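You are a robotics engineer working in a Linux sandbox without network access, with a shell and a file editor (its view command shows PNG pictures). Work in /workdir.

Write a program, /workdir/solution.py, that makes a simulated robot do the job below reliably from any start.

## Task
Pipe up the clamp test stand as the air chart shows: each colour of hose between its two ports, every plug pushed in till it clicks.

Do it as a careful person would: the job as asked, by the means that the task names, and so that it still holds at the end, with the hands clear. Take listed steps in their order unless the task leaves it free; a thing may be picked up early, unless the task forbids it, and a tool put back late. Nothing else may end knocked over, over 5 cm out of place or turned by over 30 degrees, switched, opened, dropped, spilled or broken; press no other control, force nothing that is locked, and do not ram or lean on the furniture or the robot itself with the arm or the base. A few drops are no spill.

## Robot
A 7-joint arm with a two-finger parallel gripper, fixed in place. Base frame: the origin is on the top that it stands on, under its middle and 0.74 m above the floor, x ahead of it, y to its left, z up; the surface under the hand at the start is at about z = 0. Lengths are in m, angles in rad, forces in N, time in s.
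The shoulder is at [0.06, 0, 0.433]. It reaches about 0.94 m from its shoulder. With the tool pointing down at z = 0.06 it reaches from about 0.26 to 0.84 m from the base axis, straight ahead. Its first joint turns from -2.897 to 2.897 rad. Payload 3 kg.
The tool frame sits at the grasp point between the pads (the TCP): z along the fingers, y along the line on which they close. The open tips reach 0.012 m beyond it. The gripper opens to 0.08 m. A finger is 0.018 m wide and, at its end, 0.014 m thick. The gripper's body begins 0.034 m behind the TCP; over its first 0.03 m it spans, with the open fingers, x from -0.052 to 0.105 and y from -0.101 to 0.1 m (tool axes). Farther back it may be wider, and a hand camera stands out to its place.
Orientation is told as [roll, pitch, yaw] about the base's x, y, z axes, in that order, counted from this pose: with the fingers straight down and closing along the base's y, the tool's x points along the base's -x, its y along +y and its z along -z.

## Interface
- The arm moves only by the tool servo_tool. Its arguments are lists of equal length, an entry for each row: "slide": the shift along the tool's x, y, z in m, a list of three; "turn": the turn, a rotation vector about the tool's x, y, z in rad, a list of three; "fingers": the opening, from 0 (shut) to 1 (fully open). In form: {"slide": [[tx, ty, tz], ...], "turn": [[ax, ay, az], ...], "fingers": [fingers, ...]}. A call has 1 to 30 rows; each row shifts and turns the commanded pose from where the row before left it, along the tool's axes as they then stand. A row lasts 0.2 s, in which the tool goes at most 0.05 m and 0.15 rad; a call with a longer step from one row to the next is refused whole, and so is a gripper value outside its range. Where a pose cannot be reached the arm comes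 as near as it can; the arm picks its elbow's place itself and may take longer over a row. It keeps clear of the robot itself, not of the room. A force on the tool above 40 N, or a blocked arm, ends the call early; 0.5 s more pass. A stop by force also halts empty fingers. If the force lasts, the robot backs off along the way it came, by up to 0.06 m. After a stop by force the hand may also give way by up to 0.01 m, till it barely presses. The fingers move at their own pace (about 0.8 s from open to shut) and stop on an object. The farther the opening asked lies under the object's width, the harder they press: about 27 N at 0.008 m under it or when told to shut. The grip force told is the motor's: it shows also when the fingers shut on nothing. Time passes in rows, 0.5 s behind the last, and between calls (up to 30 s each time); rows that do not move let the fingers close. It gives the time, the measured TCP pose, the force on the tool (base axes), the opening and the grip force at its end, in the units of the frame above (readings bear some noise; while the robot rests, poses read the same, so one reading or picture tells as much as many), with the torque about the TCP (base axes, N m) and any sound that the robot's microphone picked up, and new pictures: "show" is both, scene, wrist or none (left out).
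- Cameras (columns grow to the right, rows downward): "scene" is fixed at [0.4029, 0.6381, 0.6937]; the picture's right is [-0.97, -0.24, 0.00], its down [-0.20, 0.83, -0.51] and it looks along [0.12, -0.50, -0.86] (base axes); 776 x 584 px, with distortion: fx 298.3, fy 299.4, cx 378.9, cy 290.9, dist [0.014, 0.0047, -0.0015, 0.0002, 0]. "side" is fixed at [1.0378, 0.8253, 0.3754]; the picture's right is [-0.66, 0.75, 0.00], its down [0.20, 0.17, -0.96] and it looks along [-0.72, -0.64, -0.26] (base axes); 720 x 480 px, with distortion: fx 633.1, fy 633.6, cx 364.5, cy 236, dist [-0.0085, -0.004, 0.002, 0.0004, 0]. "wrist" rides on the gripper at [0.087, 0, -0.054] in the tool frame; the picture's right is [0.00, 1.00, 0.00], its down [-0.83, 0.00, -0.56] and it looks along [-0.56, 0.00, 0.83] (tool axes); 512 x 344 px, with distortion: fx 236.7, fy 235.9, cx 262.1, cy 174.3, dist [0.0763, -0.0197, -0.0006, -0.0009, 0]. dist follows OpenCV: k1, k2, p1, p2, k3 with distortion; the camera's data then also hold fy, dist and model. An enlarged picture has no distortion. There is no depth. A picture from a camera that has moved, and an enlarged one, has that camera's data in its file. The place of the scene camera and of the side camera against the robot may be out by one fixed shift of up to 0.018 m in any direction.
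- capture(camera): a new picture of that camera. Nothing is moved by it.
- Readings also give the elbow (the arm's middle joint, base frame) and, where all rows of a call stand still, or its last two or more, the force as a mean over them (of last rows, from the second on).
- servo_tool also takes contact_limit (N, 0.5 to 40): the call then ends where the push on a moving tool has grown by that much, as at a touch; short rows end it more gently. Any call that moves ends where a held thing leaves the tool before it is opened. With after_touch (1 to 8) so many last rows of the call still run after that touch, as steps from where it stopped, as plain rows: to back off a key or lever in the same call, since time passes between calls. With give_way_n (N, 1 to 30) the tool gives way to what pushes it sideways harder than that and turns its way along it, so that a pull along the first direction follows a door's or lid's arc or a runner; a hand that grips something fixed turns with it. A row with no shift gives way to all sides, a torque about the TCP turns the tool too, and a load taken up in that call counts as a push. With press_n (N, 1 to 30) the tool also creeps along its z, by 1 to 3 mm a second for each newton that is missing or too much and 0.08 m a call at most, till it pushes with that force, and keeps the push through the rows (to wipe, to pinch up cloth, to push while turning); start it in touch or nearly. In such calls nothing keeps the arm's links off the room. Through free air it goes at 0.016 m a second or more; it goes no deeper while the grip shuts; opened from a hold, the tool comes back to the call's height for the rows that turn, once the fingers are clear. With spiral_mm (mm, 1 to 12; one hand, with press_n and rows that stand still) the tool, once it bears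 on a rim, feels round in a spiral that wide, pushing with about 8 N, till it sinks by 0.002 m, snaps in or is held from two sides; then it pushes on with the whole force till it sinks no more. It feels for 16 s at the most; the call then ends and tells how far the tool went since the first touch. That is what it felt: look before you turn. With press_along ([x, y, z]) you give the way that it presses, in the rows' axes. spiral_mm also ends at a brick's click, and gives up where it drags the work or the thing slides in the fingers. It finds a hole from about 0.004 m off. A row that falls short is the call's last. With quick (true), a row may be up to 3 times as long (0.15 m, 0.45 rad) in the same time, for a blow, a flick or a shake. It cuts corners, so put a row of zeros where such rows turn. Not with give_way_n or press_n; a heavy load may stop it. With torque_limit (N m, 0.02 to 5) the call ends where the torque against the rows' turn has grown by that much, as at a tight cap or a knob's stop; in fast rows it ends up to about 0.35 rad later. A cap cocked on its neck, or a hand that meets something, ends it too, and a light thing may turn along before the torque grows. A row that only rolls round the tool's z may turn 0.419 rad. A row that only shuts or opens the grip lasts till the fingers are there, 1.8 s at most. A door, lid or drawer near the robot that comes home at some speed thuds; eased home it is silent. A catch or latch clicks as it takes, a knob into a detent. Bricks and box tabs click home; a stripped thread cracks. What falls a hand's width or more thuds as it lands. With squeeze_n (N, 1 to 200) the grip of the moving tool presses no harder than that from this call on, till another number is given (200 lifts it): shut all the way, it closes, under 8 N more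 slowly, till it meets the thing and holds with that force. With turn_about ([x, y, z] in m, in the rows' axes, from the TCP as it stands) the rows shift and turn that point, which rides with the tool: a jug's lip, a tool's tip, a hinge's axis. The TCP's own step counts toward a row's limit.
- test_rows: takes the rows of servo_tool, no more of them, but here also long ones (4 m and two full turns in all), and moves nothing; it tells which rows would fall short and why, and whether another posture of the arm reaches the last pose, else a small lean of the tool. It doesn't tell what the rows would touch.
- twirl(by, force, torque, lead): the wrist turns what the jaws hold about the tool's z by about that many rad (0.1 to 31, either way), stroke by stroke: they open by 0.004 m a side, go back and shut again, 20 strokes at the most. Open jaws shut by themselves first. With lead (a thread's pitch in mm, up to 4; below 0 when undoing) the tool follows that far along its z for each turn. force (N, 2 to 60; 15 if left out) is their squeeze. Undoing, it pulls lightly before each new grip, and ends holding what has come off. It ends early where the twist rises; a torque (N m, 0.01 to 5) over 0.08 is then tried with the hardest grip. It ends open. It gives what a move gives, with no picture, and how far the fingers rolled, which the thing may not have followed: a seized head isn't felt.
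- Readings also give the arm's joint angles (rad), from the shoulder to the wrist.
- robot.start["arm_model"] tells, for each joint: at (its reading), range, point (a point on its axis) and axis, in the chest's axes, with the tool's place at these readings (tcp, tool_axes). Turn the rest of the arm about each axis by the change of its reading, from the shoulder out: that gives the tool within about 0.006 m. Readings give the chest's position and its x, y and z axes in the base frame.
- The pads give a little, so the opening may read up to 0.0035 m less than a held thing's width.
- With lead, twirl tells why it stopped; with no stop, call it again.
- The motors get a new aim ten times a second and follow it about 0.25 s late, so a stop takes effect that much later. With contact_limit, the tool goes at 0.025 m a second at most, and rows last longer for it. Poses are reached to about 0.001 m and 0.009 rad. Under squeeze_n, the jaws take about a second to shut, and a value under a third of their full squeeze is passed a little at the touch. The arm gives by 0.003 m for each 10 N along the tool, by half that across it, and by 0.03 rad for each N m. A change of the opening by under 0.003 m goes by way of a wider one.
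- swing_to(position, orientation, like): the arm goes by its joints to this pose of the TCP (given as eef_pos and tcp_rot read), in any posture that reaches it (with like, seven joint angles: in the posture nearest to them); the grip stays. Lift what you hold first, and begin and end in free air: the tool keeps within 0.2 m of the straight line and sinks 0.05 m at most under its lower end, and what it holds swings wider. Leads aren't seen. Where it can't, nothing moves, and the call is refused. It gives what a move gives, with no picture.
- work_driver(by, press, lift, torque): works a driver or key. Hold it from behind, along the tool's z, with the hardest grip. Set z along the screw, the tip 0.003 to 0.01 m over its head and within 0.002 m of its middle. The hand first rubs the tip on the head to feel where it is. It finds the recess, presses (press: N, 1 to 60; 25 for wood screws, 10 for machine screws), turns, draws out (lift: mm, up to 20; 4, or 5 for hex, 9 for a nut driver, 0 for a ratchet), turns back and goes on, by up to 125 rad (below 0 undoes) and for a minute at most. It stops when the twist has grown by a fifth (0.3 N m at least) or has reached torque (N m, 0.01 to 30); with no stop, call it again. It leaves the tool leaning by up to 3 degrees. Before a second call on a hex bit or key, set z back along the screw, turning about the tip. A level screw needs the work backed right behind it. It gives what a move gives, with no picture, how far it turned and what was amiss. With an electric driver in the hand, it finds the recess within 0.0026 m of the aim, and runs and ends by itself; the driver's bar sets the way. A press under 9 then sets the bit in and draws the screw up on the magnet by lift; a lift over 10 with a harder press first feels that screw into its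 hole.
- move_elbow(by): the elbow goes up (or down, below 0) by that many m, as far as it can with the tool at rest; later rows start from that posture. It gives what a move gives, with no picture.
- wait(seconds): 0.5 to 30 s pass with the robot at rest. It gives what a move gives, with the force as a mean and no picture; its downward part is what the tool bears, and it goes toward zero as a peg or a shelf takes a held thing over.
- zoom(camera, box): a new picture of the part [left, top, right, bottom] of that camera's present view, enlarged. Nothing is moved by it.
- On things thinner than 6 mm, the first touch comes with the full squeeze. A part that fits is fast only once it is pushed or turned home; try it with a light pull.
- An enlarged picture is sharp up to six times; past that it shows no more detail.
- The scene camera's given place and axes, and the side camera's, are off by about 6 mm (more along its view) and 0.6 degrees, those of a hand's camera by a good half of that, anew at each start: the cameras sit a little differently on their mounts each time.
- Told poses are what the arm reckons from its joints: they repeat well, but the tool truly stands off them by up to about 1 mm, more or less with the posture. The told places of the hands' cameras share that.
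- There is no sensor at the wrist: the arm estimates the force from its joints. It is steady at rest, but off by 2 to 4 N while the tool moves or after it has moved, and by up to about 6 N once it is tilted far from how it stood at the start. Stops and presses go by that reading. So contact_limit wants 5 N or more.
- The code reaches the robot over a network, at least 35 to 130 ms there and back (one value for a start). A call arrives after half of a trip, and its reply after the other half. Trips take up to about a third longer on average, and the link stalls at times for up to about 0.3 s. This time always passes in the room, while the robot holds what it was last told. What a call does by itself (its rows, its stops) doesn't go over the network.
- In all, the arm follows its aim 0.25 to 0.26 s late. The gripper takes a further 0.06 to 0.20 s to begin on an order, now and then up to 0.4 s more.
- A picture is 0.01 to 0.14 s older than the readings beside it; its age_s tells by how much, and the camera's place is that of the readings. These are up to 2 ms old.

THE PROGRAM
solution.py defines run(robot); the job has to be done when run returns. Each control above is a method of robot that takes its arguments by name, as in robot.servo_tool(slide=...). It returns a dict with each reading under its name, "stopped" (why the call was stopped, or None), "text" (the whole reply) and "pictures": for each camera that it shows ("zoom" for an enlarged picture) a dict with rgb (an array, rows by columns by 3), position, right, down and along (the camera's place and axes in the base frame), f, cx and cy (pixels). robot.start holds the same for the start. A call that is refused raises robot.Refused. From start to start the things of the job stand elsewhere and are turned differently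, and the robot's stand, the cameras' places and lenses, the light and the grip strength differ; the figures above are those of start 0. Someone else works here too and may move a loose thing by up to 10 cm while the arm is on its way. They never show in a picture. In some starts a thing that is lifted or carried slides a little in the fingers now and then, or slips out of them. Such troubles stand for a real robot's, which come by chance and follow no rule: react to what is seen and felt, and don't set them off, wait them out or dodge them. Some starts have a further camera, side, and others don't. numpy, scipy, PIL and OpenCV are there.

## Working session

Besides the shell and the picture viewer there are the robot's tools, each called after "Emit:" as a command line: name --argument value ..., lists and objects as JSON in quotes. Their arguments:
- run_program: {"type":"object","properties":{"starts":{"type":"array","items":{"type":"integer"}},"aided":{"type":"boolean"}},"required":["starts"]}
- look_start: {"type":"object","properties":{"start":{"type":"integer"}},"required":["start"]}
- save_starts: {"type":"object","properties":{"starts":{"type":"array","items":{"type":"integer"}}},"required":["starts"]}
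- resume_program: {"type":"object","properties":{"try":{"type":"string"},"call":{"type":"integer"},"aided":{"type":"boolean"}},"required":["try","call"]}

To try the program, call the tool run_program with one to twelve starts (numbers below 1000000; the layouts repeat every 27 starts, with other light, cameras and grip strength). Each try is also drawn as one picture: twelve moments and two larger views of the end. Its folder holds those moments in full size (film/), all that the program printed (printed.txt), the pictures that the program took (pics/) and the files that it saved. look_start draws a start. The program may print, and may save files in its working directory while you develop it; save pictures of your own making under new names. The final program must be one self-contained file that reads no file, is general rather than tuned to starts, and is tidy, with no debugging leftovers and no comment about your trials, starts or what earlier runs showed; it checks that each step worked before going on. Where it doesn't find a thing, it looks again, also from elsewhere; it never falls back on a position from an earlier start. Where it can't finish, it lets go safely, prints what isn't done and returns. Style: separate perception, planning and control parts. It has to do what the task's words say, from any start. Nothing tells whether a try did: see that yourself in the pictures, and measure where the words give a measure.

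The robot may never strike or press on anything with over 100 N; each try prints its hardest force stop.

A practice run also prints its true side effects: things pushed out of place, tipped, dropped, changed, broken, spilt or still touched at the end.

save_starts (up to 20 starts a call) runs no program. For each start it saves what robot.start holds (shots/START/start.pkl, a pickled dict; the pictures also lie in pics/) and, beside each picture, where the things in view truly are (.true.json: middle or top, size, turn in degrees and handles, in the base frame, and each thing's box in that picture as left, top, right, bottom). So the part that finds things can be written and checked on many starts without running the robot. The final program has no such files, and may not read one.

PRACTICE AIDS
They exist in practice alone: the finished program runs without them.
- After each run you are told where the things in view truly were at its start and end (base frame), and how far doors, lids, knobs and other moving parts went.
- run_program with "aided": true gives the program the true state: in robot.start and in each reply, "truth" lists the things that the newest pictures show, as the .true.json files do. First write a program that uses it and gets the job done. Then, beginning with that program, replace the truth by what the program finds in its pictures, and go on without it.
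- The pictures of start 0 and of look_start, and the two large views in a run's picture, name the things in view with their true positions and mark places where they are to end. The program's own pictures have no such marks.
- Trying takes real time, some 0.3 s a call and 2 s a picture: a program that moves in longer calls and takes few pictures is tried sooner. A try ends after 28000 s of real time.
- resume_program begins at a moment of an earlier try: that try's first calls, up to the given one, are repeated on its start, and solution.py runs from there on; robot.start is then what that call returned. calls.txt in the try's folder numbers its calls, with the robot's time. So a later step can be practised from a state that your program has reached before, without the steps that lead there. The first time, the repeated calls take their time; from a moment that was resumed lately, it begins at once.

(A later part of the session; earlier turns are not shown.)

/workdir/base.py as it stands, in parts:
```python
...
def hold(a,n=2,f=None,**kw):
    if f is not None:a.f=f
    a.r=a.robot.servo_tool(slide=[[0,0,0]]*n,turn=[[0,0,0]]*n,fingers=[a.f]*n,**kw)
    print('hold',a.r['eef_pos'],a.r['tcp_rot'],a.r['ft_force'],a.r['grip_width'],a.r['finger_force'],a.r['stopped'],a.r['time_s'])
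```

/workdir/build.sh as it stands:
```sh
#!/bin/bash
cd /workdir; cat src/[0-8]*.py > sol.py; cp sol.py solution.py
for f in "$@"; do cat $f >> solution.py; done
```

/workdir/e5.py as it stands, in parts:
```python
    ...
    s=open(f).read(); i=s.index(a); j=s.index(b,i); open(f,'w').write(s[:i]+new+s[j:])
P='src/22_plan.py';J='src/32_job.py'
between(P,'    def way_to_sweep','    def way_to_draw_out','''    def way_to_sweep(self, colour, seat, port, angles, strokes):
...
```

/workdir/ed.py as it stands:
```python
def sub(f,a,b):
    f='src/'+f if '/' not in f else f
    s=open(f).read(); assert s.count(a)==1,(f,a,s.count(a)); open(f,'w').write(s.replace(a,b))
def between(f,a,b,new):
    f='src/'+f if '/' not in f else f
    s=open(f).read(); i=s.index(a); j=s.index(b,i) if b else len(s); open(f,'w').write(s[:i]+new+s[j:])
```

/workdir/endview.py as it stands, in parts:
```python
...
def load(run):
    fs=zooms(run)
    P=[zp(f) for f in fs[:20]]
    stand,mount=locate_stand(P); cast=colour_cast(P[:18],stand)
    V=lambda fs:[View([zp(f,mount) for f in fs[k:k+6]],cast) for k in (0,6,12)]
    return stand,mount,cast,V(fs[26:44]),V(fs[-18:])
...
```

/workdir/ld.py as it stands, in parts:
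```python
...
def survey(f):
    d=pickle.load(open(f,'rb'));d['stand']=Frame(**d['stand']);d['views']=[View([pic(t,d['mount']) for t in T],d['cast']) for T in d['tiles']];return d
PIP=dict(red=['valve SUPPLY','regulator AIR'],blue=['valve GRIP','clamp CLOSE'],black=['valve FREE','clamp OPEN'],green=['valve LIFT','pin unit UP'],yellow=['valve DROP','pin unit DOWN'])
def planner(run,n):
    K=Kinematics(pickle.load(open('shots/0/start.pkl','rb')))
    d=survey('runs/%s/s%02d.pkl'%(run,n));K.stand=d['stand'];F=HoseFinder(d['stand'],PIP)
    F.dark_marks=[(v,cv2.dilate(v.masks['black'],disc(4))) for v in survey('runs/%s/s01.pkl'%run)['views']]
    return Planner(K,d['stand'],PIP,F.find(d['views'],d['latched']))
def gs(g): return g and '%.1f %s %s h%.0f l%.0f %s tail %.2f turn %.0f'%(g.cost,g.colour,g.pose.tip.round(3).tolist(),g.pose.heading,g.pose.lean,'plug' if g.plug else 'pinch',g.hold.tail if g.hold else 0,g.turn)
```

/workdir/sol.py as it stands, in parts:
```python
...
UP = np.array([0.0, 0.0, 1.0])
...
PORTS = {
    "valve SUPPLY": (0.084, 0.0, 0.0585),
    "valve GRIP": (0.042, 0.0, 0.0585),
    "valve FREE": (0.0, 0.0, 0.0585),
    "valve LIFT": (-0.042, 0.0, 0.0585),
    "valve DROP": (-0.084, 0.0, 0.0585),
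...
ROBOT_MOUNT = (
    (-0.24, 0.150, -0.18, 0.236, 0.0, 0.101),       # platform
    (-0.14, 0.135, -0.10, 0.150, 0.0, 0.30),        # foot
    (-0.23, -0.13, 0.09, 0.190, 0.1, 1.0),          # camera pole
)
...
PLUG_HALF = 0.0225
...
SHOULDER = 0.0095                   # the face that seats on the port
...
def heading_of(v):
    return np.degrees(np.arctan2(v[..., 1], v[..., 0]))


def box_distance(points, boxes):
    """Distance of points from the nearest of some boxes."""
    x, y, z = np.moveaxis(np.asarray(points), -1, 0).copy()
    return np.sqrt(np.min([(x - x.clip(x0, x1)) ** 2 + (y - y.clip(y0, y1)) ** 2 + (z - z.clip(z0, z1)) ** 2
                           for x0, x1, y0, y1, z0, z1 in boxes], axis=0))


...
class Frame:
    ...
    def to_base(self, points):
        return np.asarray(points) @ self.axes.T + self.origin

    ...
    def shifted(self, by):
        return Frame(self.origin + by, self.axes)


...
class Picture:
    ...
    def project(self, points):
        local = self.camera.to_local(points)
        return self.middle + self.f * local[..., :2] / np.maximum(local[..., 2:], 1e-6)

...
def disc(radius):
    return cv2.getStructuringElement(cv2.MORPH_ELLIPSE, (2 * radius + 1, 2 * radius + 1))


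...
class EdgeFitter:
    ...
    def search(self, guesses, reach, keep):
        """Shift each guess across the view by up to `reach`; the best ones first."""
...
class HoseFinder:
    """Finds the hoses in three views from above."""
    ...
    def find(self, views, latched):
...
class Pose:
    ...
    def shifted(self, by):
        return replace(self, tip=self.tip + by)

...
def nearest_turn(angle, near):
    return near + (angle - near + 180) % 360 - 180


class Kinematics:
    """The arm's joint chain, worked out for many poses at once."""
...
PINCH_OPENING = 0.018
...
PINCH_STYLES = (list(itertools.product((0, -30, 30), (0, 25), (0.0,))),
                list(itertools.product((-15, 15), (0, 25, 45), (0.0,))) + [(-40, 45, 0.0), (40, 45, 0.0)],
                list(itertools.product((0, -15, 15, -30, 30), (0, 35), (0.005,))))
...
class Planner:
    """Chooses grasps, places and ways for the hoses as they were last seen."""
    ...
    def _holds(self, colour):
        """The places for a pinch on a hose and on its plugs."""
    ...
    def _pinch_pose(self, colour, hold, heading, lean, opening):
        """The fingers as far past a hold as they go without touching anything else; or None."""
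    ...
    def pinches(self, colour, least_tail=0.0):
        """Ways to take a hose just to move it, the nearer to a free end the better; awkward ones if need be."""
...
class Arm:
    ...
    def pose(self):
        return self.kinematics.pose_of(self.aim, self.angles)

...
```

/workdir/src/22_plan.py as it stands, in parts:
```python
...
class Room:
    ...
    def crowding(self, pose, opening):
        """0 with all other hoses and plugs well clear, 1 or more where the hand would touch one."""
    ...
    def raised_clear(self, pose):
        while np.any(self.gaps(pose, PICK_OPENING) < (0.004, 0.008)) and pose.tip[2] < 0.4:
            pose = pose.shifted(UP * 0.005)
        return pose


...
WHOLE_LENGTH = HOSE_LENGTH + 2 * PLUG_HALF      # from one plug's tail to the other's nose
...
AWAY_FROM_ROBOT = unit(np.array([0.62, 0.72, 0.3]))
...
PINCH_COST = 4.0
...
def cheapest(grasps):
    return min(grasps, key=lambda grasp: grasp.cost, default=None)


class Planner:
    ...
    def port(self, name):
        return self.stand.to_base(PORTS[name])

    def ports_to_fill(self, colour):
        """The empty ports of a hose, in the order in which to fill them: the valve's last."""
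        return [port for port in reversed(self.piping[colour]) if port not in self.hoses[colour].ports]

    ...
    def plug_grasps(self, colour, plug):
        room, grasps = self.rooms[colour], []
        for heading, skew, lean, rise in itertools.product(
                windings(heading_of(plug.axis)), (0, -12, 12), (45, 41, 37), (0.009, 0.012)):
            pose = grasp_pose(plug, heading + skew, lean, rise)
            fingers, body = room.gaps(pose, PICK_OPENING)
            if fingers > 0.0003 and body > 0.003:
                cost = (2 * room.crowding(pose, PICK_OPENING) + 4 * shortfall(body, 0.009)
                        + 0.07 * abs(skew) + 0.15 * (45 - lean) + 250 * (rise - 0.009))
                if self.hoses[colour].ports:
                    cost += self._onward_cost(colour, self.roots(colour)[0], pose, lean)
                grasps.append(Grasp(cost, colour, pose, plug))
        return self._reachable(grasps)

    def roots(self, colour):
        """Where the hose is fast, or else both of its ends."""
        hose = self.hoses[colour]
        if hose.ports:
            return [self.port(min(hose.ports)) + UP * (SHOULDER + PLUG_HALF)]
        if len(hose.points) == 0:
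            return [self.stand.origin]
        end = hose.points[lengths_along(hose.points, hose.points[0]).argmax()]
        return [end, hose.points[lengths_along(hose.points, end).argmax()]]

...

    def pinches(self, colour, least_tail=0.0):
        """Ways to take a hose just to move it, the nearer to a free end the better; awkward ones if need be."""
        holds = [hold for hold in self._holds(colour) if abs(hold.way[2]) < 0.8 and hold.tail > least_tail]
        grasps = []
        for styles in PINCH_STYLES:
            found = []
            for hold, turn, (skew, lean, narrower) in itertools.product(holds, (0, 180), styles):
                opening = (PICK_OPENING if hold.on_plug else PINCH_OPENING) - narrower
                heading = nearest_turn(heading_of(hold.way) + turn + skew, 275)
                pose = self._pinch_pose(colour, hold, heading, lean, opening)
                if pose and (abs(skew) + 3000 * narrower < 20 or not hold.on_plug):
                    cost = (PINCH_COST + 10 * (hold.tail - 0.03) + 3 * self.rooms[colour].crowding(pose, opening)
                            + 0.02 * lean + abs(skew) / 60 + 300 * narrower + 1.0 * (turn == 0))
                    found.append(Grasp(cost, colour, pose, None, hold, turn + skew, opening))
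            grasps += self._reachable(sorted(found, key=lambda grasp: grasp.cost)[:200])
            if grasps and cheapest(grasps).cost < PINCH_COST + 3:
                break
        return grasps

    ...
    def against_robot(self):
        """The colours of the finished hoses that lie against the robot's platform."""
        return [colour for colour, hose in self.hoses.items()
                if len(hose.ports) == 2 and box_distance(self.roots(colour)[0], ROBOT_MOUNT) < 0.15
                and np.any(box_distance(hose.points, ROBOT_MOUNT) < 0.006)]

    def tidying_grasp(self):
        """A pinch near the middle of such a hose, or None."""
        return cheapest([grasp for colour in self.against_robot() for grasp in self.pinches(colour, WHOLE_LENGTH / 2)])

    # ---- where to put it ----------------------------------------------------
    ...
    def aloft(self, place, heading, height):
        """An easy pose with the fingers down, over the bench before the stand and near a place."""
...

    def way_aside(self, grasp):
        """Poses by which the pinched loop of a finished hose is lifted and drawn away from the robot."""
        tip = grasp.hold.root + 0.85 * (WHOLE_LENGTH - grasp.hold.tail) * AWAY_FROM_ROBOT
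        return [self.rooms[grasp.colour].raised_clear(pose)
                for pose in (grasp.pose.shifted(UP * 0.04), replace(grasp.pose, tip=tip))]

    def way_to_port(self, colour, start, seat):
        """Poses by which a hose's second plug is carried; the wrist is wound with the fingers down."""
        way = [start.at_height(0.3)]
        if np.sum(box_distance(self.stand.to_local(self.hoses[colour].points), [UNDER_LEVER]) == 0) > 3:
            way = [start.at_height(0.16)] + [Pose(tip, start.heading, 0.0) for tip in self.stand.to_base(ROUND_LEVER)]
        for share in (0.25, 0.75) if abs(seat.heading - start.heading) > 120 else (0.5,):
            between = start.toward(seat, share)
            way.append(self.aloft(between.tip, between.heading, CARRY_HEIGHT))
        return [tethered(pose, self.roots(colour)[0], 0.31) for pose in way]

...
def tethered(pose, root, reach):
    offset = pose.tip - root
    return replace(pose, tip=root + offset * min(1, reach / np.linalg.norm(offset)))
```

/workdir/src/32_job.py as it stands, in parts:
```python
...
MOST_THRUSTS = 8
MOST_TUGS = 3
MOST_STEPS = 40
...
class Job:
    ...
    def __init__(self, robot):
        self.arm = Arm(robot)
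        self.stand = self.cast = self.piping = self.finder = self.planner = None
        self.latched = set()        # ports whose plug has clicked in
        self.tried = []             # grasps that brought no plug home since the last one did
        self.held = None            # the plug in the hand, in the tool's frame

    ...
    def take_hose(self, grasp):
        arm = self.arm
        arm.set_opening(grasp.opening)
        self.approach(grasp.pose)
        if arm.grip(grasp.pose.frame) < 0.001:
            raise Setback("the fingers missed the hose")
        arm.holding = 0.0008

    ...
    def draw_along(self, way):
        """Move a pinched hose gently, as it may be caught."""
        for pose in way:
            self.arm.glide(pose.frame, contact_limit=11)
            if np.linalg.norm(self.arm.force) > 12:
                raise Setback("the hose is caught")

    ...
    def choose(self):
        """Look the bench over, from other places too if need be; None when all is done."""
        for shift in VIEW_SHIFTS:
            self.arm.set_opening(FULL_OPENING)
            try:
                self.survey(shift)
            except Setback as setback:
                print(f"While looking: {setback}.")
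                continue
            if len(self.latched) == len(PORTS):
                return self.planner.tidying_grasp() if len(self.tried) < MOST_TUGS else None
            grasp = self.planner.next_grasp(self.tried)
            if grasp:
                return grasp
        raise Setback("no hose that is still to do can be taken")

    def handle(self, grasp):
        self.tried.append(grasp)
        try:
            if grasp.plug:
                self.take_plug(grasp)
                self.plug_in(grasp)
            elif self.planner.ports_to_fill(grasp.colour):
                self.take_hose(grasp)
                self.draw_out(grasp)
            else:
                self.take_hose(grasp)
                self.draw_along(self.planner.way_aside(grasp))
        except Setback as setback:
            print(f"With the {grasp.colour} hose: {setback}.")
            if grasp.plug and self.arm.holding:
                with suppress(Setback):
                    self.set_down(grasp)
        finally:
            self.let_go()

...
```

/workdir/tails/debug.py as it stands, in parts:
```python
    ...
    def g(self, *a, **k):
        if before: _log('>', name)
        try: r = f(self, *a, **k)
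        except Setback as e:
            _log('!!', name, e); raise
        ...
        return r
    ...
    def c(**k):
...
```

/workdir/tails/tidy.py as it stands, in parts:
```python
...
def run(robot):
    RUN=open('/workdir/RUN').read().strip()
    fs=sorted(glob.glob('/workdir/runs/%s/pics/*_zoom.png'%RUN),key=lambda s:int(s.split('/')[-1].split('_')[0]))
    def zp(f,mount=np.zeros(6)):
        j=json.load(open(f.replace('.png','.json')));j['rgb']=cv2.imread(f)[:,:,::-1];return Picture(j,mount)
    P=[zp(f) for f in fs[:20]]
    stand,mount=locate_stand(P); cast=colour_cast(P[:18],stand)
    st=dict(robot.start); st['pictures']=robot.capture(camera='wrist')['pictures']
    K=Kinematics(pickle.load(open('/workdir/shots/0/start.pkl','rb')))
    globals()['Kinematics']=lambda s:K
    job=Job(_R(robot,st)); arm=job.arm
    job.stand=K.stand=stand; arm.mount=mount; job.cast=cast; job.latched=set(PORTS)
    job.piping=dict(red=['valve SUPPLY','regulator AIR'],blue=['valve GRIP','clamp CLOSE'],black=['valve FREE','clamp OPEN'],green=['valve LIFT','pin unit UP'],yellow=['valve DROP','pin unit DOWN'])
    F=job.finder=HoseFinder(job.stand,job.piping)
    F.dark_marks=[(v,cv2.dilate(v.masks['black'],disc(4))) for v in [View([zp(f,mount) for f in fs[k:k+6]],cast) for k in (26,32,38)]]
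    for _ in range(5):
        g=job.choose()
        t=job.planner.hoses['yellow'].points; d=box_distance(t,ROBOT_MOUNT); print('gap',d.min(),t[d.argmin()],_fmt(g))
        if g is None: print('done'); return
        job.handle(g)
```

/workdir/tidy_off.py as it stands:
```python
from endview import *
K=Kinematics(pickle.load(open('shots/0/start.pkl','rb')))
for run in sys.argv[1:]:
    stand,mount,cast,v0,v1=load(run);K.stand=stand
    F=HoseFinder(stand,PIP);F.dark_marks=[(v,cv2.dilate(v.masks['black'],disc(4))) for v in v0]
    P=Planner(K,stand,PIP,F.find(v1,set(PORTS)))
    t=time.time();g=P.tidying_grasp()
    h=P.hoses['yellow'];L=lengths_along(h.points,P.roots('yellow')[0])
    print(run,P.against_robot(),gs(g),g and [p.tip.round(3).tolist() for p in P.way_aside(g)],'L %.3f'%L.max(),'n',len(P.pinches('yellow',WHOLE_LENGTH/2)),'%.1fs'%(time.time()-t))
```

```bash
cd /workdir && cat > tidy_off2.py <<'E'
from endview import *
K=Kinematics(pickle.load(open('shots/0/start.pkl','rb')))
ims=[]
for run in sys.argv[1:]:
    stand,mount,cast,v0,v1=load(run);K.stand=stand
    F=HoseFinder(stand,PIP);F.dark_marks=[(v,cv2.dilate(v.masks['black'],disc(4))) for v in v0]
    P=Planner(K,stand,PIP,F.find(v1,set(PORTS)))
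    print(run)
    for h in P._holds('yellow'):
        n=sum(P._pinch_pose('yellow',h,nearest_turn(heading_of(h.way)+turn+skew,275),lean,PINCH_OPENING-nar) is not None for st in PINCH_STYLES for skew,lean,nar in st for turn in (0,180))
        print('   ',h.place.round(3).tolist(),h.way,'%.3f'%h.tail,n)
    print([gs(g) for g in sorted(P.pinches('yellow',.15),key=lambda g:-g.hold.tail)[:2]])
    v=v1[2];c=v.project(stand.to_base([-.19,0,.07])).astype(int)
    ims.append(cv2.resize(v.rgb[c[1]-170:c[1]+170,c[0]-240:c[0]+240,::-1].astype(np.uint8),(600,425)))
cv2.imwrite('v/a.jpg',np.vstack([np.hstack(ims[:3]),np.hstack(ims[3:6])]))
E
python tidy_off2.py 041_start219 021_start22 028_start155 034_start165 034_start174 040_start190
```

```text
041_start219
    [0.183, 0.185, 0.06] [ 1.   -0.02  0.06] 0.264 7
    [0.199, 0.183, 0.063] [ 0.95 -0.14  0.29] 0.248 17
    [0.213, 0.18, 0.067] [ 0.94 -0.21  0.28] 0.233 24
    [0.228, 0.177, 0.072] [ 0.94 -0.23  0.26] 0.218 26
    [0.242, 0.174, 0.077] [ 0.91 -0.22  0.35] 0.203 29
    [0.255, 0.169, 0.083] [ 0.79 -0.39  0.46] 0.189 39
    [0.267, 0.162, 0.092] [ 0.71 -0.45  0.54] 0.173 44
    [0.276, 0.156, 0.098] [ 0.67 -0.5   0.54] 0.159 47
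    [0.287, 0.148, 0.106] [ 0.78 -0.48  0.41] 0.144 47
    [0.3, 0.141, 0.112] [ 0.83 -0.47  0.31] 0.128 48
    [0.311, 0.135, 0.115] [ 0.9  -0.41  0.15] 0.114 48
    [0.326, 0.13, 0.116] [ 0.97 -0.24  0.03] 0.099 48
    [0.337, 0.128, 0.113] [ 0.84 -0.1  -0.53] 0.085 48
['7.9 yellow [0.183, 0.185, 0.068] h179 l25 pinch tail 0.26 turn 180', '7.4 yellow [0.199, 0.183, 0.071] h171 l25 pinch tail 0.25 turn 180']
021_start22
    [0.201, 0.162, 0.04] [ 0.75 -0.58 -0.32] 0.264 0
    [0.211, 0.154, 0.038] [ 0.76 -0.65  0.08] 0.249 0
    [0.26, 0.136, 0.057] [ 0.96 -0.29 -0.04] 0.197 0
    [0.264, 0.136, 0.059] [ 0.92 -0.13  0.37] 0.190 0
    [0.28, 0.135, 0.069] [0.79 0.01 0.61] 0.173 0
    [0.286, 0.136, 0.077] [0.3  0.27 0.92] 0.158 8
    [0.302, 0.135, 0.084] [0.82 0.   0.58] 0.144 22
    [0.314, 0.137, 0.094] [0.74 0.32 0.6 ] 0.129 48
    [0.325, 0.144, 0.102] [0.68 0.52 0.52] 0.114 48
    [0.332, 0.15, 0.108] [0.56 0.59 0.58] 0.100 48
    [0.342, 0.164, 0.115] [0.54 0.84 0.07] 0.085 48
    [0.347, 0.177, 0.107] [ 0.07  0.34 -0.94] 0.063 48
[]
028_start155
    [0.191, 0.192, 0.026] [ 0.89 -0.23 -0.4 ] 0.263 0
    [0.203, 0.188, 0.024] [ 0.94 -0.33  0.05] 0.249 0
    [0.219, 0.182, 0.026] [ 0.92 -0.35  0.17] 0.232 2
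    [0.23, 0.179, 0.029] [ 0.91 -0.19  0.37] 0.219 1
    [0.253, 0.175, 0.041] [ 0.86 -0.18  0.47] 0.196 2
    [0.258, 0.174, 0.045] [ 0.77 -0.12  0.62] 0.188 3
    [0.268, 0.172, 0.054] [ 0.65 -0.16  0.74] 0.175 4
    [0.278, 0.169, 0.067] [ 0.63 -0.24  0.74] 0.156 27
    [0.286, 0.165, 0.077] [ 0.59 -0.31  0.75] 0.142 38
    [0.297, 0.161, 0.089] [ 0.7  -0.13  0.7 ] 0.128 48
    [0.306, 0.161, 0.099] [0.72 0.07 0.69] 0.114 48
    [0.318, 0.163, 0.109] [0.73 0.2  0.66] 0.099 48
    [0.328, 0.166, 0.114] [0.94 0.29 0.16] 0.082 48
['20.5 yellow [0.253, 0.175, 0.052] h348 l0 pinch tail 0.20 turn 0', '18.9 yellow [0.258, 0.174, 0.056] h156 l0 pinch tail 0.19 turn 165']
034_start165
    [0.186, 0.165, 0.042] [ 1.   -0.   -0.01] 0.263 1
    [0.205, 0.163, 0.047] [ 0.93 -0.18  0.33] 0.248 2
    [0.215, 0.161, 0.051] [ 0.9  -0.2   0.38] 0.233 3
    [0.264, 0.147, 0.077] [ 0.73 -0.32  0.61] 0.183 36
    [0.267, 0.146, 0.08] [ 0.67 -0.28  0.69] 0.171 38
    [0.278, 0.141, 0.092] [ 0.59 -0.33  0.73] 0.159 44
    [0.287, 0.136, 0.102] [ 0.72 -0.29  0.62] 0.144 46
    [0.295, 0.133, 0.108] [ 0.7  -0.08  0.71] 0.129 48
    [0.311, 0.13, 0.121] [ 0.93 -0.36 -0.06] 0.113 48
    [0.322, 0.127, 0.12] [ 0.98 -0.2  -0.04] 0.096 48
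    [0.334, 0.125, 0.117] [ 0.9  -0.04 -0.43] 0.084 48
['8.3 yellow [0.186, 0.165, 0.05] h195 l45 pinch tail 0.26 turn 195', '8.5 yellow [0.205, 0.163, 0.055] h209 l45 pinch tail 0.25 turn 220']
034_start174
    [0.21, 0.152, 0.043] [ 0.87 -0.48 -0.05] 0.265 0
    [0.26, 0.132, 0.056] [ 0.93 -0.35  0.07] 0.221 0
    [0.262, 0.132, 0.057] [ 0.92 -0.32  0.21] 0.218 0
    [0.27, 0.129, 0.058] [ 0.94 -0.27  0.2 ] 0.204 0
    [0.282, 0.126, 0.062] [ 0.9  -0.19  0.39] 0.190 0
    [0.298, 0.124, 0.072] [ 0.85 -0.1   0.52] 0.172 9
    [0.31, 0.124, 0.08] [0.73 0.07 0.68] 0.156 38
    [0.323, 0.127, 0.092] [0.71 0.28 0.64] 0.143 48
    [0.332, 0.132, 0.1] [0.62 0.5  0.6 ] 0.127 48
    [0.338, 0.138, 0.106] [0.52 0.63 0.57] 0.114 48
    [0.346, 0.157, 0.117] [ 0.15  0.97 -0.19] 0.093 48
    [0.348, 0.165, 0.113] [ 0.13  0.93 -0.33] 0.085 48
    [0.349, 0.173, 0.107] [-0.02  0.41 -0.91] 0.070 48
['7.3 yellow [0.298, 0.124, 0.08] h204 l25 pinch tail 0.17 turn 210', '8.9 yellow [0.298, 0.124, 0.077] h384 l0 pinch tail 0.17 turn 30']
040_start190
    [0.195, 0.157, 0.048] [ 0.86 -0.4  -0.32] 0.262 0
    [0.205, 0.154, 0.047] [ 0.94 -0.09  0.34] 0.249 0
    [0.258, 0.134, 0.058] [ 0.72 -0.59  0.37] 0.200 1
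    [0.263, 0.132, 0.061] [ 0.79 -0.4   0.47] 0.188 0
    [0.283, 0.127, 0.071] [0.79 0.03 0.62] 0.167 0
    [0.289, 0.129, 0.078] [0.74 0.19 0.64] 0.159 0
    [0.296, 0.131, 0.084] [0.71 0.27 0.66] 0.144 19
    [0.311, 0.138, 0.098] [0.65 0.4  0.64] 0.129 48
    [0.321, 0.145, 0.107] [0.6  0.56 0.57] 0.113 48
    [0.329, 0.154, 0.114] [0.61 0.7  0.37] 0.097 48
    [0.338, 0.165, 0.116] [ 0.56  0.83 -0.06] 0.081 48
    [0.343, 0.173, 0.112] [ 0.33  0.58 -0.74] 0.067 48
[]
```

View /workdir/v/a.jpg

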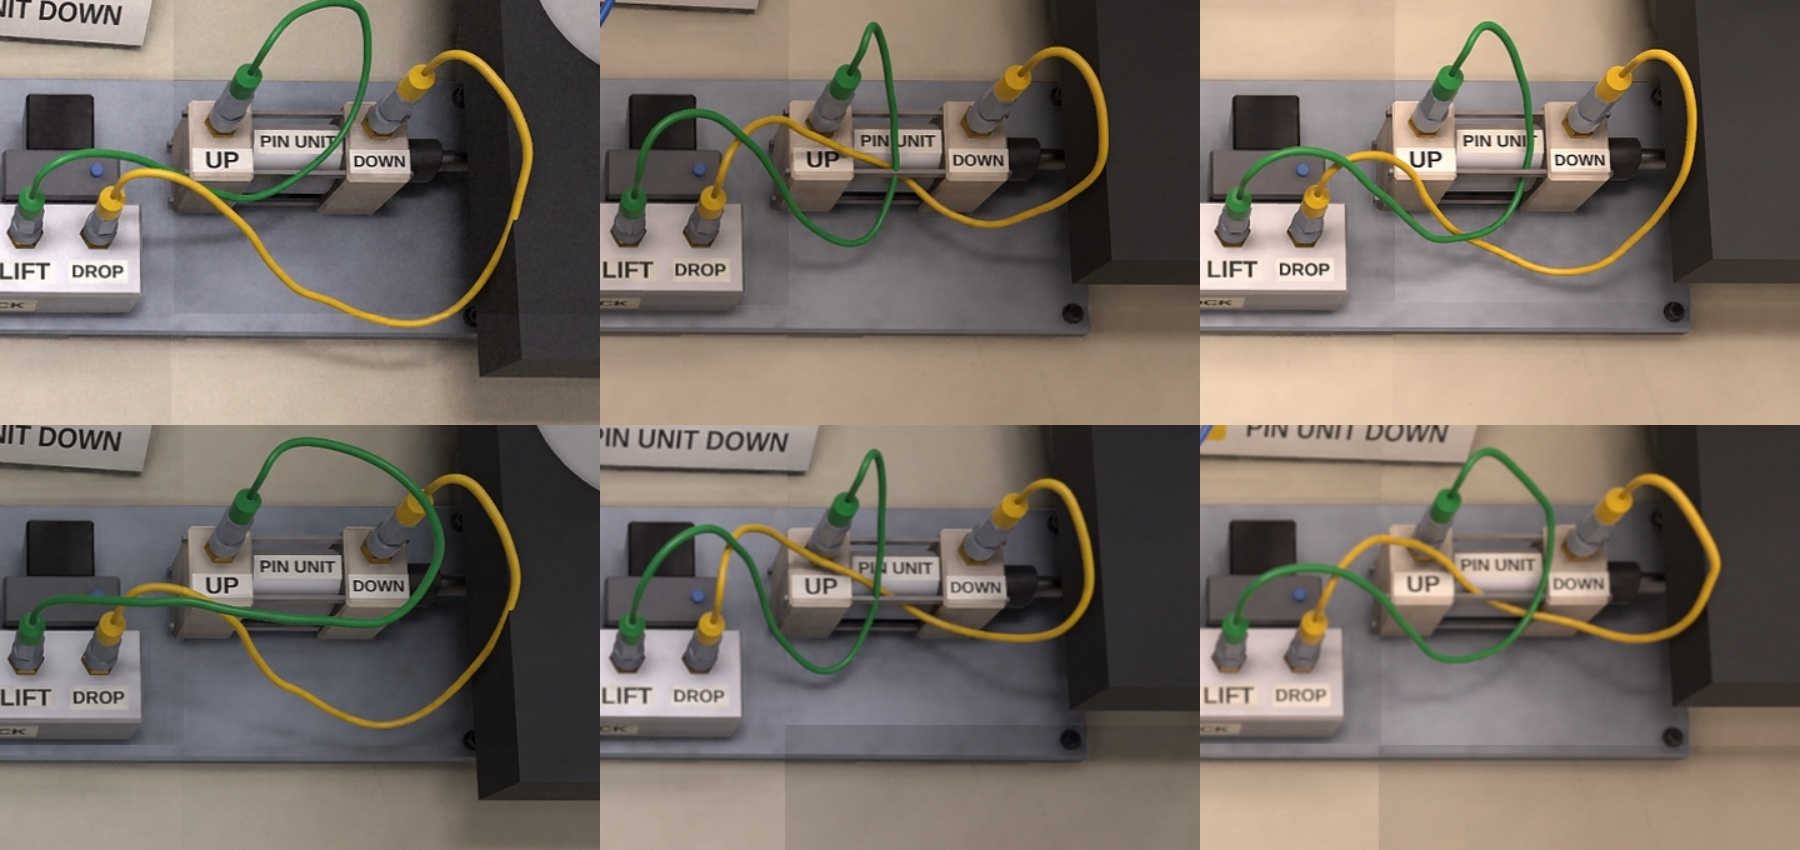

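```bash
cd /workdir && python - <<'E'
from ed import *
sub('22_plan.py','''    def pinches(self, colour, least_tail=0.0):
        """Ways to take a hose just to move it, the nearer to a free end the better; awkward ones if need be."""
        holds = [hold for hold in self._holds(colour) if abs(hold.way[2]) < 0.8 and hold.tail > least_tail]
''','''    def pinches(self, colour, best_tail=0.03, least_tail=0.0):
        """Ways to take a hose just to move it, as a rule near a free end; awkward ones if need be."""
        holds = [hold for hold in self._holds(colour) if abs(hold.way[2]) < 0.8 and hold.tail > least_tail]
''')
sub('22_plan.py','''                    cost = (PINCH_COST + 10 * (hold.tail - 0.03) + 3 * self.rooms[colour].crowding(pose, opening)
''','''                    cost = (PINCH_COST + 10 * abs(hold.tail - best_tail) + 3 * room.crowding(pose, opening)
''')
sub('22_plan.py','''        grasps = []
        for styles in PINCH_STYLES:''','''        room, grasps = self.rooms[colour], []
        for styles in PINCH_STYLES:''')
sub('22_plan.py','''        """A pinch near the middle of such a hose, or None."""
        return cheapest([grasp for colour in self.against_robot() for grasp in self.pinches(colour, WHOLE_LENGTH / 2)])
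''','''        """An easy pinch near the middle of such a hose, or None."""
        return cheapest([grasp for colour in self.against_robot() for grasp in self.pinches(colour, 0.25, 0.125)
                         if grasp.cost < PINCH_COST + 5])
''')
between('22_plan.py','    def way_aside(','    def way_to_port(','''    def way_aside(self, grasp):
        """Poses by which the pinched loop of a finished hose is lifted and drawn away from the robot."""
        hold = grasp.hold
        aside = replace(grasp.pose, tip=hold.root + 0.85 * (WHOLE_LENGTH - hold.tail) * AWAY_FROM_ROBOT)
        aside = tethered(aside, self.plug_tail(max(self.hoses[grasp.colour].ports)), hold.tail - 0.08)
        return [self.rooms[grasp.colour].raised_clear(pose) for pose in (grasp.pose.shifted(UP * 0.025), aside)]

''')
sub('22_plan.py','''            return [self.port(min(hose.ports)) + UP * (SHOULDER + PLUG_HALF)]
''','''            return [self.plug_tail(min(hose.ports))]
''')
sub('22_plan.py','''    def ports_to_fill(self, colour):''','''    def plug_tail(self, port):
        return self.port(port) + UP * (SHOULDER + PLUG_HALF)

    def ports_to_fill(self, colour):''')
sub('32_job.py','''            if len(self.latched) == len(PORTS):
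                return self.planner.tidying_grasp() if len(self.tried) < MOST_TUGS else None
''','''            grasp = self.planner.tidying_grasp() if self.tugs < MOST_TUGS else None
            if grasp or len(self.latched) == len(PORTS):
                return grasp
''')
sub('32_job.py','''            else:
                self.take_hose(grasp)
                self.draw_along(''','''            else:
                self.tugs += 1
                self.take_hose(grasp)
                self.draw_along(''')
sub('32_job.py','''        self.held = None            # the plug''','''        self.tugs = 0               # how often a finished hose was drawn aside
        self.held = None            # the plug''')
sub('32_job.py','MOST_TUGS = 3','MOST_TUGS = 4')
sub('tails/tidy.py','''    RUN=open('/workdir/RUN').read().strip()''','''    RUN,ALL=json.load(open('/workdir/RUN'))['%.0f'%(robot.start['time_s']//5)]''')
sub('tails/tidy.py','job.latched=set(PORTS)',"job.latched=set(PORTS) if ALL else {'valve DROP','pin unit DOWN'}")
sub('tails/tidy.py',"if g is None:","if g is None or g.colour!='yellow':")
E
./build.sh tails/debug.py tails/tidy.py
python tidy_off.py 041_start219 021_start22 028_start155 034_start165 034_start174 034_start176 040_start190
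cat > tidy_off3.py <<'E'
from ld import *
import re
for run in sys.argv[1:]:
    log=open('runs/%s/log.txt'%run).read()
    for n in range(1,12):
        d=pickle.load(open('runs/%s/s%02d.pkl'%(run,n),'rb'))
        if set(PIP['yellow'])<=d['latched']: break
    P=planner(run,n);g=P.tidying_grasp()
    print(run,n,len(d['latched']),re.search(r'.* survey %d '%n,log).group(0),'%.3f'%box_distance(P.hoses['yellow'].points,ROBOT_MOUNT).min(),gs(g),g and [p.tip.round(3).tolist() for p in P.way_aside(g)])
E
python tidy_off3.py 021_start22 028_start155 034_start165 034_start174 034_start176 040_start190
```

```text
041_start219 ['yellow'] 5.2 yellow [0.199, 0.183, 0.071] h171 l25 pinch tail 0.25 turn 180 [[0.199, 0.183, 0.096], [0.292, 0.187, 0.153]] L 0.367 n 76 0.7s
021_start22 ['yellow'] 6.5 yellow [0.314, 0.137, 0.101] h203 l25 pinch tail 0.13 turn 180 [[0.314, 0.137, 0.126], [0.35, 0.217, 0.118]] L 0.382 n 44 0.6s
028_start155 ['yellow'] 8.4 yellow [0.297, 0.161, 0.097] h210 l45 pinch tail 0.13 turn 220 [[0.297, 0.161, 0.122], [0.348, 0.216, 0.118]] L 0.367 n 62 2.3s
034_start165 ['yellow'] 6.4 yellow [0.264, 0.147, 0.085] h156 l25 pinch tail 0.18 turn 180 [[0.264, 0.147, 0.11], [0.332, 0.207, 0.154]] L 0.382 n 47 0.7s
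034_start174 ['yellow'] 6.6 yellow [0.31, 0.124, 0.085] h366 l0 pinch tail 0.16 turn 0 [[0.31, 0.124, 0.11], [0.344, 0.238, 0.136]] L 0.376 n 58 0.8s
034_start176 ['yellow'] 5.7 yellow [0.308, 0.13, 0.098] h199 l25 pinch tail 0.14 turn 180 [[0.308, 0.13, 0.123], [0.347, 0.229, 0.128]] L 0.370 n 45 0.7s
040_start190 ['yellow'] 6.4 yellow [0.311, 0.138, 0.103] h392 l0 pinch tail 0.13 turn 0 [[0.311, 0.138, 0.128], [0.348, 0.218, 0.118]] L 0.383 n 50 1.1s
021_start22 6 4  408.9 c344 survey 6  0.013 None None
028_start155 6 4  420.1 c352 survey 6  0.004 4.9 yellow [0.224, 0.183, 0.046] h163 l25 pinch tail 0.22 turn 180 [[0.224, 0.183, 0.076], [0.307, 0.254, 0.16]]
034_start165 4 2  265.1 c229 survey 4  0.004 6.0 yellow [0.221, 0.159, 0.079] h182 l25 pinch tail 0.23 turn 210 [[0.221, 0.159, 0.104], [0.302, 0.197, 0.157]]
034_start174 6 4  408.8 c364 survey 6  0.016 None None
034_start176 6 4  409.4 c364 survey 6  0.011 None None
040_start190 7 4  516.3 c408 survey 7  0.004 5.6 yellow [0.288, 0.127, 0.087] h185 l25 pinch tail 0.16 turn 180 [[0.288, 0.127, 0.112], [0.342, 0.241, 0.138]]
```

```bash
cd /workdir && for r in 041_start219 034_start165 034_start174 040_start190 028_start155; do echo $r; tail -n 8 runs/$r/calls.txt | head -2; done; grep -E "^(229|223) " runs/034_start165/calls.txt; grep -E "^(408|402) " runs/040_start190/calls.txt; grep -E "^(352|346) " runs/028_start155/calls.txt
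python - <<'E'
from ed import *
sub('tails/tidy.py','''json.load(open('/workdir/RUN'))['%.0f'%(robot.start['time_s']//5)]''','''min(json.load(open('/workdir/RUN')),key=lambda r:abs(r[0]-robot.start['time_s']))[1:]''')
import json
L=[]
for r in '041_start219 034_start174 040_start190'.split():
    L.append([float(open('runs/%s/calls.txt'%r).read().splitlines()[-7].split()[1]),r,1])
L+=[[264.5,'034_start165',0],[419.5,'028_start155',0]]
print(L);json.dump(L,open('RUN','w'))
E
./build.sh tails/debug.py tails/tidy.py
```

```text
041_start219
828 1106.4 s swing_to
829 1107.2 s servo_tool
034_start165
825 1034.0 s swing_to
826 1035.6 s servo_tool
034_start174
791 959.9 s swing_to
792 960.6 s servo_tool
040_start190
868 1169.4 s swing_to
869 1170.2 s servo_tool
028_start155
853 1078.0 s swing_to
854 1078.9 s servo_tool
223 265.1 s servo_tool
229 265.9 s zoom
402 516.3 s servo_tool
408 517.0 s zoom
346 420.1 s servo_tool
352 420.6 s zoom
[[1107.2, '041_start219', 1], [960.6, '034_start174', 1], [1170.2, '040_start190', 1], [264.5, '034_start165', 0], [419.5, '028_start155', 0]]
```

Emit:
resume_program --try "041_start219" --call 829

```text
start 219: the program ran to its end; ended at 1292 s after 162 calls; force stops 1, the hardest at 44 N; side effects: none; picture: runs/042_start219/film.png
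truly, at the start (base frame, m): green air hose middle [0.437, 0.319, 0.003]; green air plug middle [0.655, 0.313, 0.007], turned -81.0 degrees; green air plug middle [0.218, 0.339, 0.007], turned -90.0 degrees; black air hose middle [0.642, 0.26, 0.005]; black air plug middle [0.852, 0.209, 0.007], turned -90.0 degrees; black air plug middle [0.432, 0.301, 0.007], turned -84.0 degrees; red air hose middle [0.393, 0.319, 0.005]; red air plug middle [0.608, 0.35, 0.007], turned -94.0 degrees; red air plug middle [0.18, 0.264, 0.007], turned -80.0 degrees; yellow air hose middle [0.579, 0.241, 0.004]; yellow air plug middle [0.797, 0.271, 0.007], turned -79.0 degrees; yellow air plug middle [0.36, 0.244, 0.007], turned -100.0 degrees; blue air hose middle [0.307, 0.219, 0.004]; blue air plug middle [0.527, 0.204, 0.007], turned -94.0 degrees; blue air plug middle [0.087, 0.239, 0.007], turned -95.0 degrees; air chart middle [0.513, -0.124, 0.133], turned 176.0 degrees
truly, at the end (base frame, m): green air hose middle [0.264, 0.124, 0.05]; green air plug middle [0.387, 0.208, 0.01], turned 50.0 degrees; green air plug middle [0.277, 0.066, 0.08], turned -153.0 degrees; black air hose middle [0.543, 0.037, 0.091]; black air plug middle [0.662, 0.041, 0.08], turned 6.0 degrees; black air plug middle [0.43, 0.127, 0.068], turned -127.0 degrees; red air hose middle [0.741, 0.163, 0.032]; red air plug middle [0.643, 0.114, 0.06], turned -166.0 degrees; red air plug middle [0.697, 0.333, 0.007], turned 36.0 degrees; yellow air hose middle [0.245, 0.146, 0.102]; yellow air plug middle [0.188, 0.066, 0.08], turned -95.0 degrees; yellow air plug middle [0.346, 0.127, 0.068], turned -164.0 degrees; blue air hose middle [0.306, 0.218, 0.004]; blue air plug middle [0.526, 0.204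, 0.007], turned -95.0 degrees; blue air plug middle [0.087, 0.238, 0.007], turned -101.0 degrees
gap 0.004129250094887821 [0.1541 0.1834 0.07  ] Grasp(1.5 yellow Pose([0.3105 0.3227 0.02  ] h387 l45.0) plug tail 0.00)
gap 0.004491576138831471 [0.1545 0.1542 0.066 ] Grasp(5.9 yellow Pose([0.3083 0.1178 0.1205] h183 l25.0) PINCH tail 0.13)
gap 0.004166735946626449 [0.1542 0.1332 0.1   ] Grasp(5.2 yellow Pose([0.2198 0.166  0.0574] h175 l25.0) PINCH tail 0.25)
gap 0.00715902284260724 [0.1551 0.1335 0.106 ] Grasp(3.0 green Pose([0.3815 0.2133 0.029 ] h333 l45.0) plug tail 0.00)
done
```

```bash
cd /workdir && ls runs/042_start219 | tr '\n' ' '; grep -n STOP runs/042_start219/log.txt | cut -c1-220; awk '/take_hose/{p=1} p' runs/042_start219/log.txt | grep -v survey | cut -c1-170 | head -70
cat > crop.py <<'E'
from ld import *
ims=[]
for f in [f for a in sys.argv[1:] for f in sorted(glob.glob('runs/'+a))]:
    d=survey(f);v=d['views'][2];c=v.project(d['stand'].to_base([-.19,0.02,.07])).astype(int)
    im=cv2.resize(v.rgb[max(c[1]-170,0):c[1]+170,c[0]-240:c[0]+240,::-1].astype(np.uint8),(480,340));cv2.putText(im,f[5:],(5,20),0,.6,(0,0,255),2);ims.append(im)
ims+=[0*ims[0]]*(-len(ims)%3)
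cv2.imwrite('v/a.jpg',np.vstack([np.hstack(ims[k:k+3]) for k in range(0,len(ims),3)]))
E
python crop.py '042_start219/s0[234].pkl'
```

```text
calls.txt f001.jpg f001.pkl f002.jpg f002.pkl f003.jpg f003.pkl f004.jpg f004.pkl f005.jpg f005.pkl f006.jpg f006.pkl film film.png log.txt pics printed.txt r01.jpg r02.jpg r03.jpg r04.jpg s01.jpg s01.pkl s02.jpg s02.pkl s03.jpg s03.pkl s04.jpg s04.pkl solution.py 77:1218.9 c93     servo [0.3085, 0.1178, 0.142] h183 l25 F [4.8, 2.2, -5.7] w 0.0026   STOP stopped in row 2: the force on the tool changed by as much as was asked; the commanded pose now lies on the ro
1203.0 c87 > take_hose
1207.1 c88     servo [0.4295, 0.3699, 0.4226] h270 l40 F [0.6, 0.7, 0.6] w 0.0182   
1209.8 c89     swing [0.3088, 0.1184, 0.2397] h191 l25 F [2.7, 1.3, 0.6] w 0.0182   
1211.1 c90     swing [0.308, 0.1185, 0.1605] h183 l25 F [2.0, 1.4, 0.8] w 0.0182   
1215.8 c91     servo [0.3079, 0.1177, 0.1213] h183 l25 F [2.5, 1.4, 0.5] w 0.0182   
1217.0 c92     servo [0.3079, 0.1177, 0.1213] h183 l25 F [2.5, 1.4, 0.3] w 0.0027   
1218.9 c93     servo [0.3085, 0.1178, 0.142] h183 l25 F [4.8, 2.2, -5.7] w 0.0026   STOP stopped in row 2: the force on the tool changed by as much as was asked; the comm
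1222.3 c94     servo [0.3478, 0.1671, 0.1191] h183 l25 F [0.0, 0.4, 0.5] w 0.0026   
1222.3 c94 > let_go
1223.5 c95     servo [0.3477, 0.1672, 0.1192] h183 l25 F [0.9, 1.4, 0.6] w 0.0216   
1224.5 c96     servo [0.3472, 0.1668, 0.1508] h183 l25 F [1.9, 1.6, -0.8] w 0.0216   
1232.8 c97     servo [0.3482, 0.1674, 0.341] h183 l25 F [2.6, 1.1, -0.1] w 0.0216   
1234.4 c98     servo [0.3482, 0.1674, 0.3408] h183 l25 F [2.5, 1.2, 0.0] w 0.0801   
1236.7 c99     swing [0.3601, 0.2175, 0.4378] h270 l22 F [1.0, 1.0, -0.5] w 0.0801   
1237.5 c100     servo [0.3601, 0.2173, 0.4375] h270 l22 F [0.9, 1.2, -0.4] w 0.0801   
1240.4 c107     swing [0.5406, 0.218, 0.437] h270 l22 F [1.3, 1.4, 0.0] w 0.0801   
1241.3 c108     servo [0.5403, 0.2182, 0.437] h270 l22 F [1.4, 1.2, -0.3] w 0.0801   
1244.1 c115     swing [0.43, 0.3697, 0.4228] h270 l40 F [1.2, -0.2, 1.6] w 0.0801   
1244.9 c116     servo [0.4302, 0.3695, 0.4225] h270 l40 F [0.6, 0.0, 1.5] w 0.0801   
1244.9 c122 > take_hose
1250.0 c123     servo [0.4302, 0.3695, 0.4225] h270 l40 F [0.9, 0.0, 1.6] w 0.018   
1252.8 c124     swing [0.222, 0.1675, 0.239] h202 l34 F [1.6, 1.1, 1.2] w 0.018   
1254.0 c125     swing [0.2218, 0.1676, 0.1677] h194 l34 F [1.9, 1.2, 1.1] w 0.018   
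1255.1 c126     swing [0.2206, 0.1674, 0.1325] h187 l31 F [2.3, 0.7, 0.2] w 0.018   
1256.3 c127     swing [0.2197, 0.1656, 0.0969] h175 l25 F [1.6, 1.3, 0.5] w 0.018   
1261.1 c128     servo [0.2194, 0.1663, 0.0577] h175 l25 F [1.6, 1.5, 0.6] w 0.018   
1262.5 c129     servo [0.2196, 0.1664, 0.0577] h175 l25 F [2.0, 1.5, 0.6] w 0.0031   
1264.2 c130     servo [0.2195, 0.1665, 0.0831] h175 l25 F [1.6, 1.3, -0.5] w 0.0031   
1268.9 c131     servo [0.2914, 0.1863, 0.1531] h175 l25 F [2.0, 0.7, -0.4] w 0.0031   
1268.9 c131 > let_go
1270.3 c132     servo [0.2912, 0.1863, 0.1529] h175 l25 F [2.3, 0.7, -0.2] w 0.0221   
1271.2 c133     servo [0.2912, 0.1863, 0.1529] h175 l25 F [2.1, 0.6, -0.3] w 0.0221   
1279.3 c134     servo [0.2915, 0.1855, 0.3412] h175 l25 F [1.0, 1.0, -0.4] w 0.0221   
1280.9 c135     servo [0.2915, 0.1855, 0.341] h175 l25 F [0.8, 0.9, -0.3] w 0.0801   
1283.5 c136     swing [0.3604, 0.218, 0.4379] h270 l22 F [0.8, 1.2, -0.3] w 0.0801   
1284.3 c137     servo [0.3603, 0.2178, 0.4377] h270 l22 F [0.7, 1.2, -0.9] w 0.0801   
1287.1 c144     swing [0.5404, 0.2176, 0.4377] h270 l22 F [0.9, 0.9, 0.4] w 0.0801   
1288.0 c145     servo [0.54, 0.2184, 0.4374] h270 l22 F [1.1, 1.3, 0.6] w 0.0801   
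1290.5 c152     swing [0.4292, 0.3695, 0.4227] h270 l40 F [1.4, 1.0, 0.2] w 0.0801   
1291.4 c153     servo [0.4298, 0.3697, 0.4225] h270 l40 F [1.1, 1.5, -0.1] w 0.0801   
1291.4 c159 < next_grasp . -> Grasp(3.0 green Pose([0.3815 0.2133 0.029 ] h333 l45.0) plug tail 0.00)
```

View /workdir/v/a.jpg

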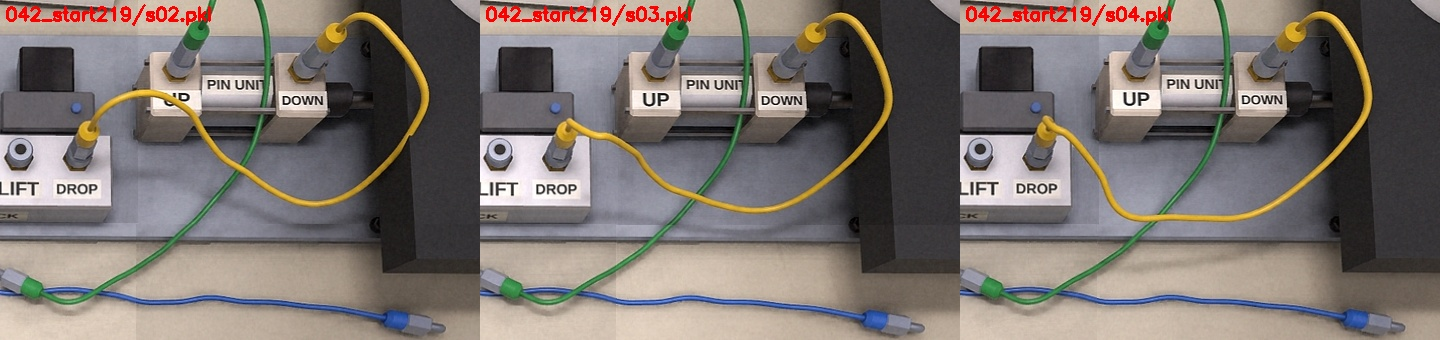

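```bash
cd /workdir && python - <<'E'
from ed import *
sub('22_plan.py','self.pinches(colour, 0.25, 0.125)','self.pinches(colour, 0.25, 0.18)')
between('22_plan.py','    def way_aside(','    def way_to_port(','''    def way_aside(self, grasp):
        """Poses by which the pinched loop of a finished hose is lifted, drawn away from the robot and eased."""
        hold, other_end = grasp.hold, self.plug_tail(max(self.hoses[grasp.colour].ports))
        reach = WHOLE_LENGTH - hold.tail - 0.01
        place = hold.root + reach * AWAY_FROM_ROBOT
        heading = nearest_turn(heading_of(AWAY_FROM_ROBOT) + 30 + grasp.turn, grasp.pose.heading)
        taut = tethered(tethered(self.aloft(place, heading, place[2]), hold.root, reach), other_end, hold.tail - 0.11)
        return [self.rooms[grasp.colour].raised_clear(pose)
                for pose in (grasp.pose.shifted(UP * 0.025), taut, tethered(taut, hold.root, reach - 0.02))]

''')
E
./build.sh tails/debug.py tails/tidy.py; python tidy_off.py 041_start219 034_start165; python tidy_off3.py 028_start155 034_start165 040_start190
```

```text
041_start219 ['yellow'] 5.2 yellow [0.199, 0.183, 0.071] h171 l25 pinch tail 0.25 turn 180 [[0.199, 0.183, 0.096], [0.32, 0.188, 0.153], [0.306, 0.175, 0.148]] L 0.367 n 76 0.7s
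034_start165 ['yellow'] 6.4 yellow [0.264, 0.147, 0.085] h156 l25 pinch tail 0.18 turn 180 [[0.264, 0.147, 0.11], [0.347, 0.186, 0.133], [0.347, 0.186, 0.133]] L 0.382 n 47 0.6s
028_start155 6 4  420.1 c352 survey 6  0.004 4.9 yellow [0.224, 0.183, 0.046] h163 l25 pinch tail 0.22 turn 180 [[0.224, 0.183, 0.076], [0.324, 0.26, 0.158], [0.317, 0.252, 0.155]]
034_start165 4 2  265.1 c229 survey 4  0.004 6.0 yellow [0.221, 0.159, 0.079] h182 l25 pinch tail 0.23 turn 210 [[0.221, 0.159, 0.104], [0.321, 0.208, 0.162], [0.308, 0.194, 0.156]]
040_start190 7 4  516.3 c408 survey 7  0.004 6.1 yellow [0.261, 0.135, 0.073] h113 l25 pinch tail 0.20 turn 150 [[0.261, 0.135, 0.098], [0.337, 0.25, 0.145], [0.337, 0.25, 0.145]]
```

Emit:
resume_program --try "041_start219" --call 829

```text
start 219: the program ran to its end; ended at 1243 s after 124 calls; force stops 0; side effects: none; picture: runs/043_start219/film.png
truly, at the start (base frame, m): green air hose middle [0.437, 0.319, 0.003]; green air plug middle [0.655, 0.313, 0.007], turned -81.0 degrees; green air plug middle [0.218, 0.339, 0.007], turned -90.0 degrees; black air hose middle [0.642, 0.26, 0.005]; black air plug middle [0.852, 0.209, 0.007], turned -90.0 degrees; black air plug middle [0.432, 0.301, 0.007], turned -84.0 degrees; red air hose middle [0.393, 0.319, 0.005]; red air plug middle [0.608, 0.35, 0.007], turned -94.0 degrees; red air plug middle [0.18, 0.264, 0.007], turned -80.0 degrees; yellow air hose middle [0.579, 0.241, 0.004]; yellow air plug middle [0.797, 0.271, 0.007], turned -79.0 degrees; yellow air plug middle [0.36, 0.244, 0.007], turned -100.0 degrees; blue air hose middle [0.307, 0.219, 0.004]; blue air plug middle [0.527, 0.204, 0.007], turned -94.0 degrees; blue air plug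 middle [0.087, 0.239, 0.007], turned -95.0 degrees; air chart middle [0.513, -0.124, 0.133], turned 176.0 degrees
truly, at the end (base frame, m): green air hose middle [0.264, 0.124, 0.05]; green air plug middle [0.387, 0.208, 0.009], turned 52.0 degrees; green air plug middle [0.277, 0.066, 0.08], turned -153.0 degrees; black air hose middle [0.543, 0.037, 0.091]; black air plug middle [0.662, 0.041, 0.08], turned 6.0 degrees; black air plug middle [0.43, 0.127, 0.068], turned -127.0 degrees; red air hose middle [0.741, 0.163, 0.032]; red air plug middle [0.643, 0.114, 0.06], turned -166.0 degrees; red air plug middle [0.697, 0.333, 0.007], turned 36.0 degrees; yellow air hose middle [0.228, 0.117, 0.084]; yellow air plug middle [0.188, 0.066, 0.08], turned -95.0 degrees; yellow air plug middle [0.346, 0.127, 0.068], turned -137.0 degrees; blue air hose middle [0.306, 0.218, 0.004]; blue air plug middle [0.526, 0.204, 0.007], turned -95.0 degrees; blue air plug middle [0.087, 0.238, 0.007], turned -101.0 degrees
gap 0.004055747508891233 [0.1541 0.1832 0.07  ] Grasp(0.9 yellow Pose([0.3097 0.3231 0.016 ] h387 l45.0) plug tail 0.00)
gap 0.0043663254046577005 [0.1544 0.1405 0.082 ] Grasp(6.5 yellow Pose([0.2435 0.1206 0.0724] h157 l25.0) PINCH tail 0.22)
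With the yellow hose: the fingers missed the hose.
gap 0.004407215842212292 [0.1544 0.138  0.086 ] Grasp(3.5 green Pose([0.3803 0.2133 0.023 ] h330 l45.0) plug tail 0.00)
done
```

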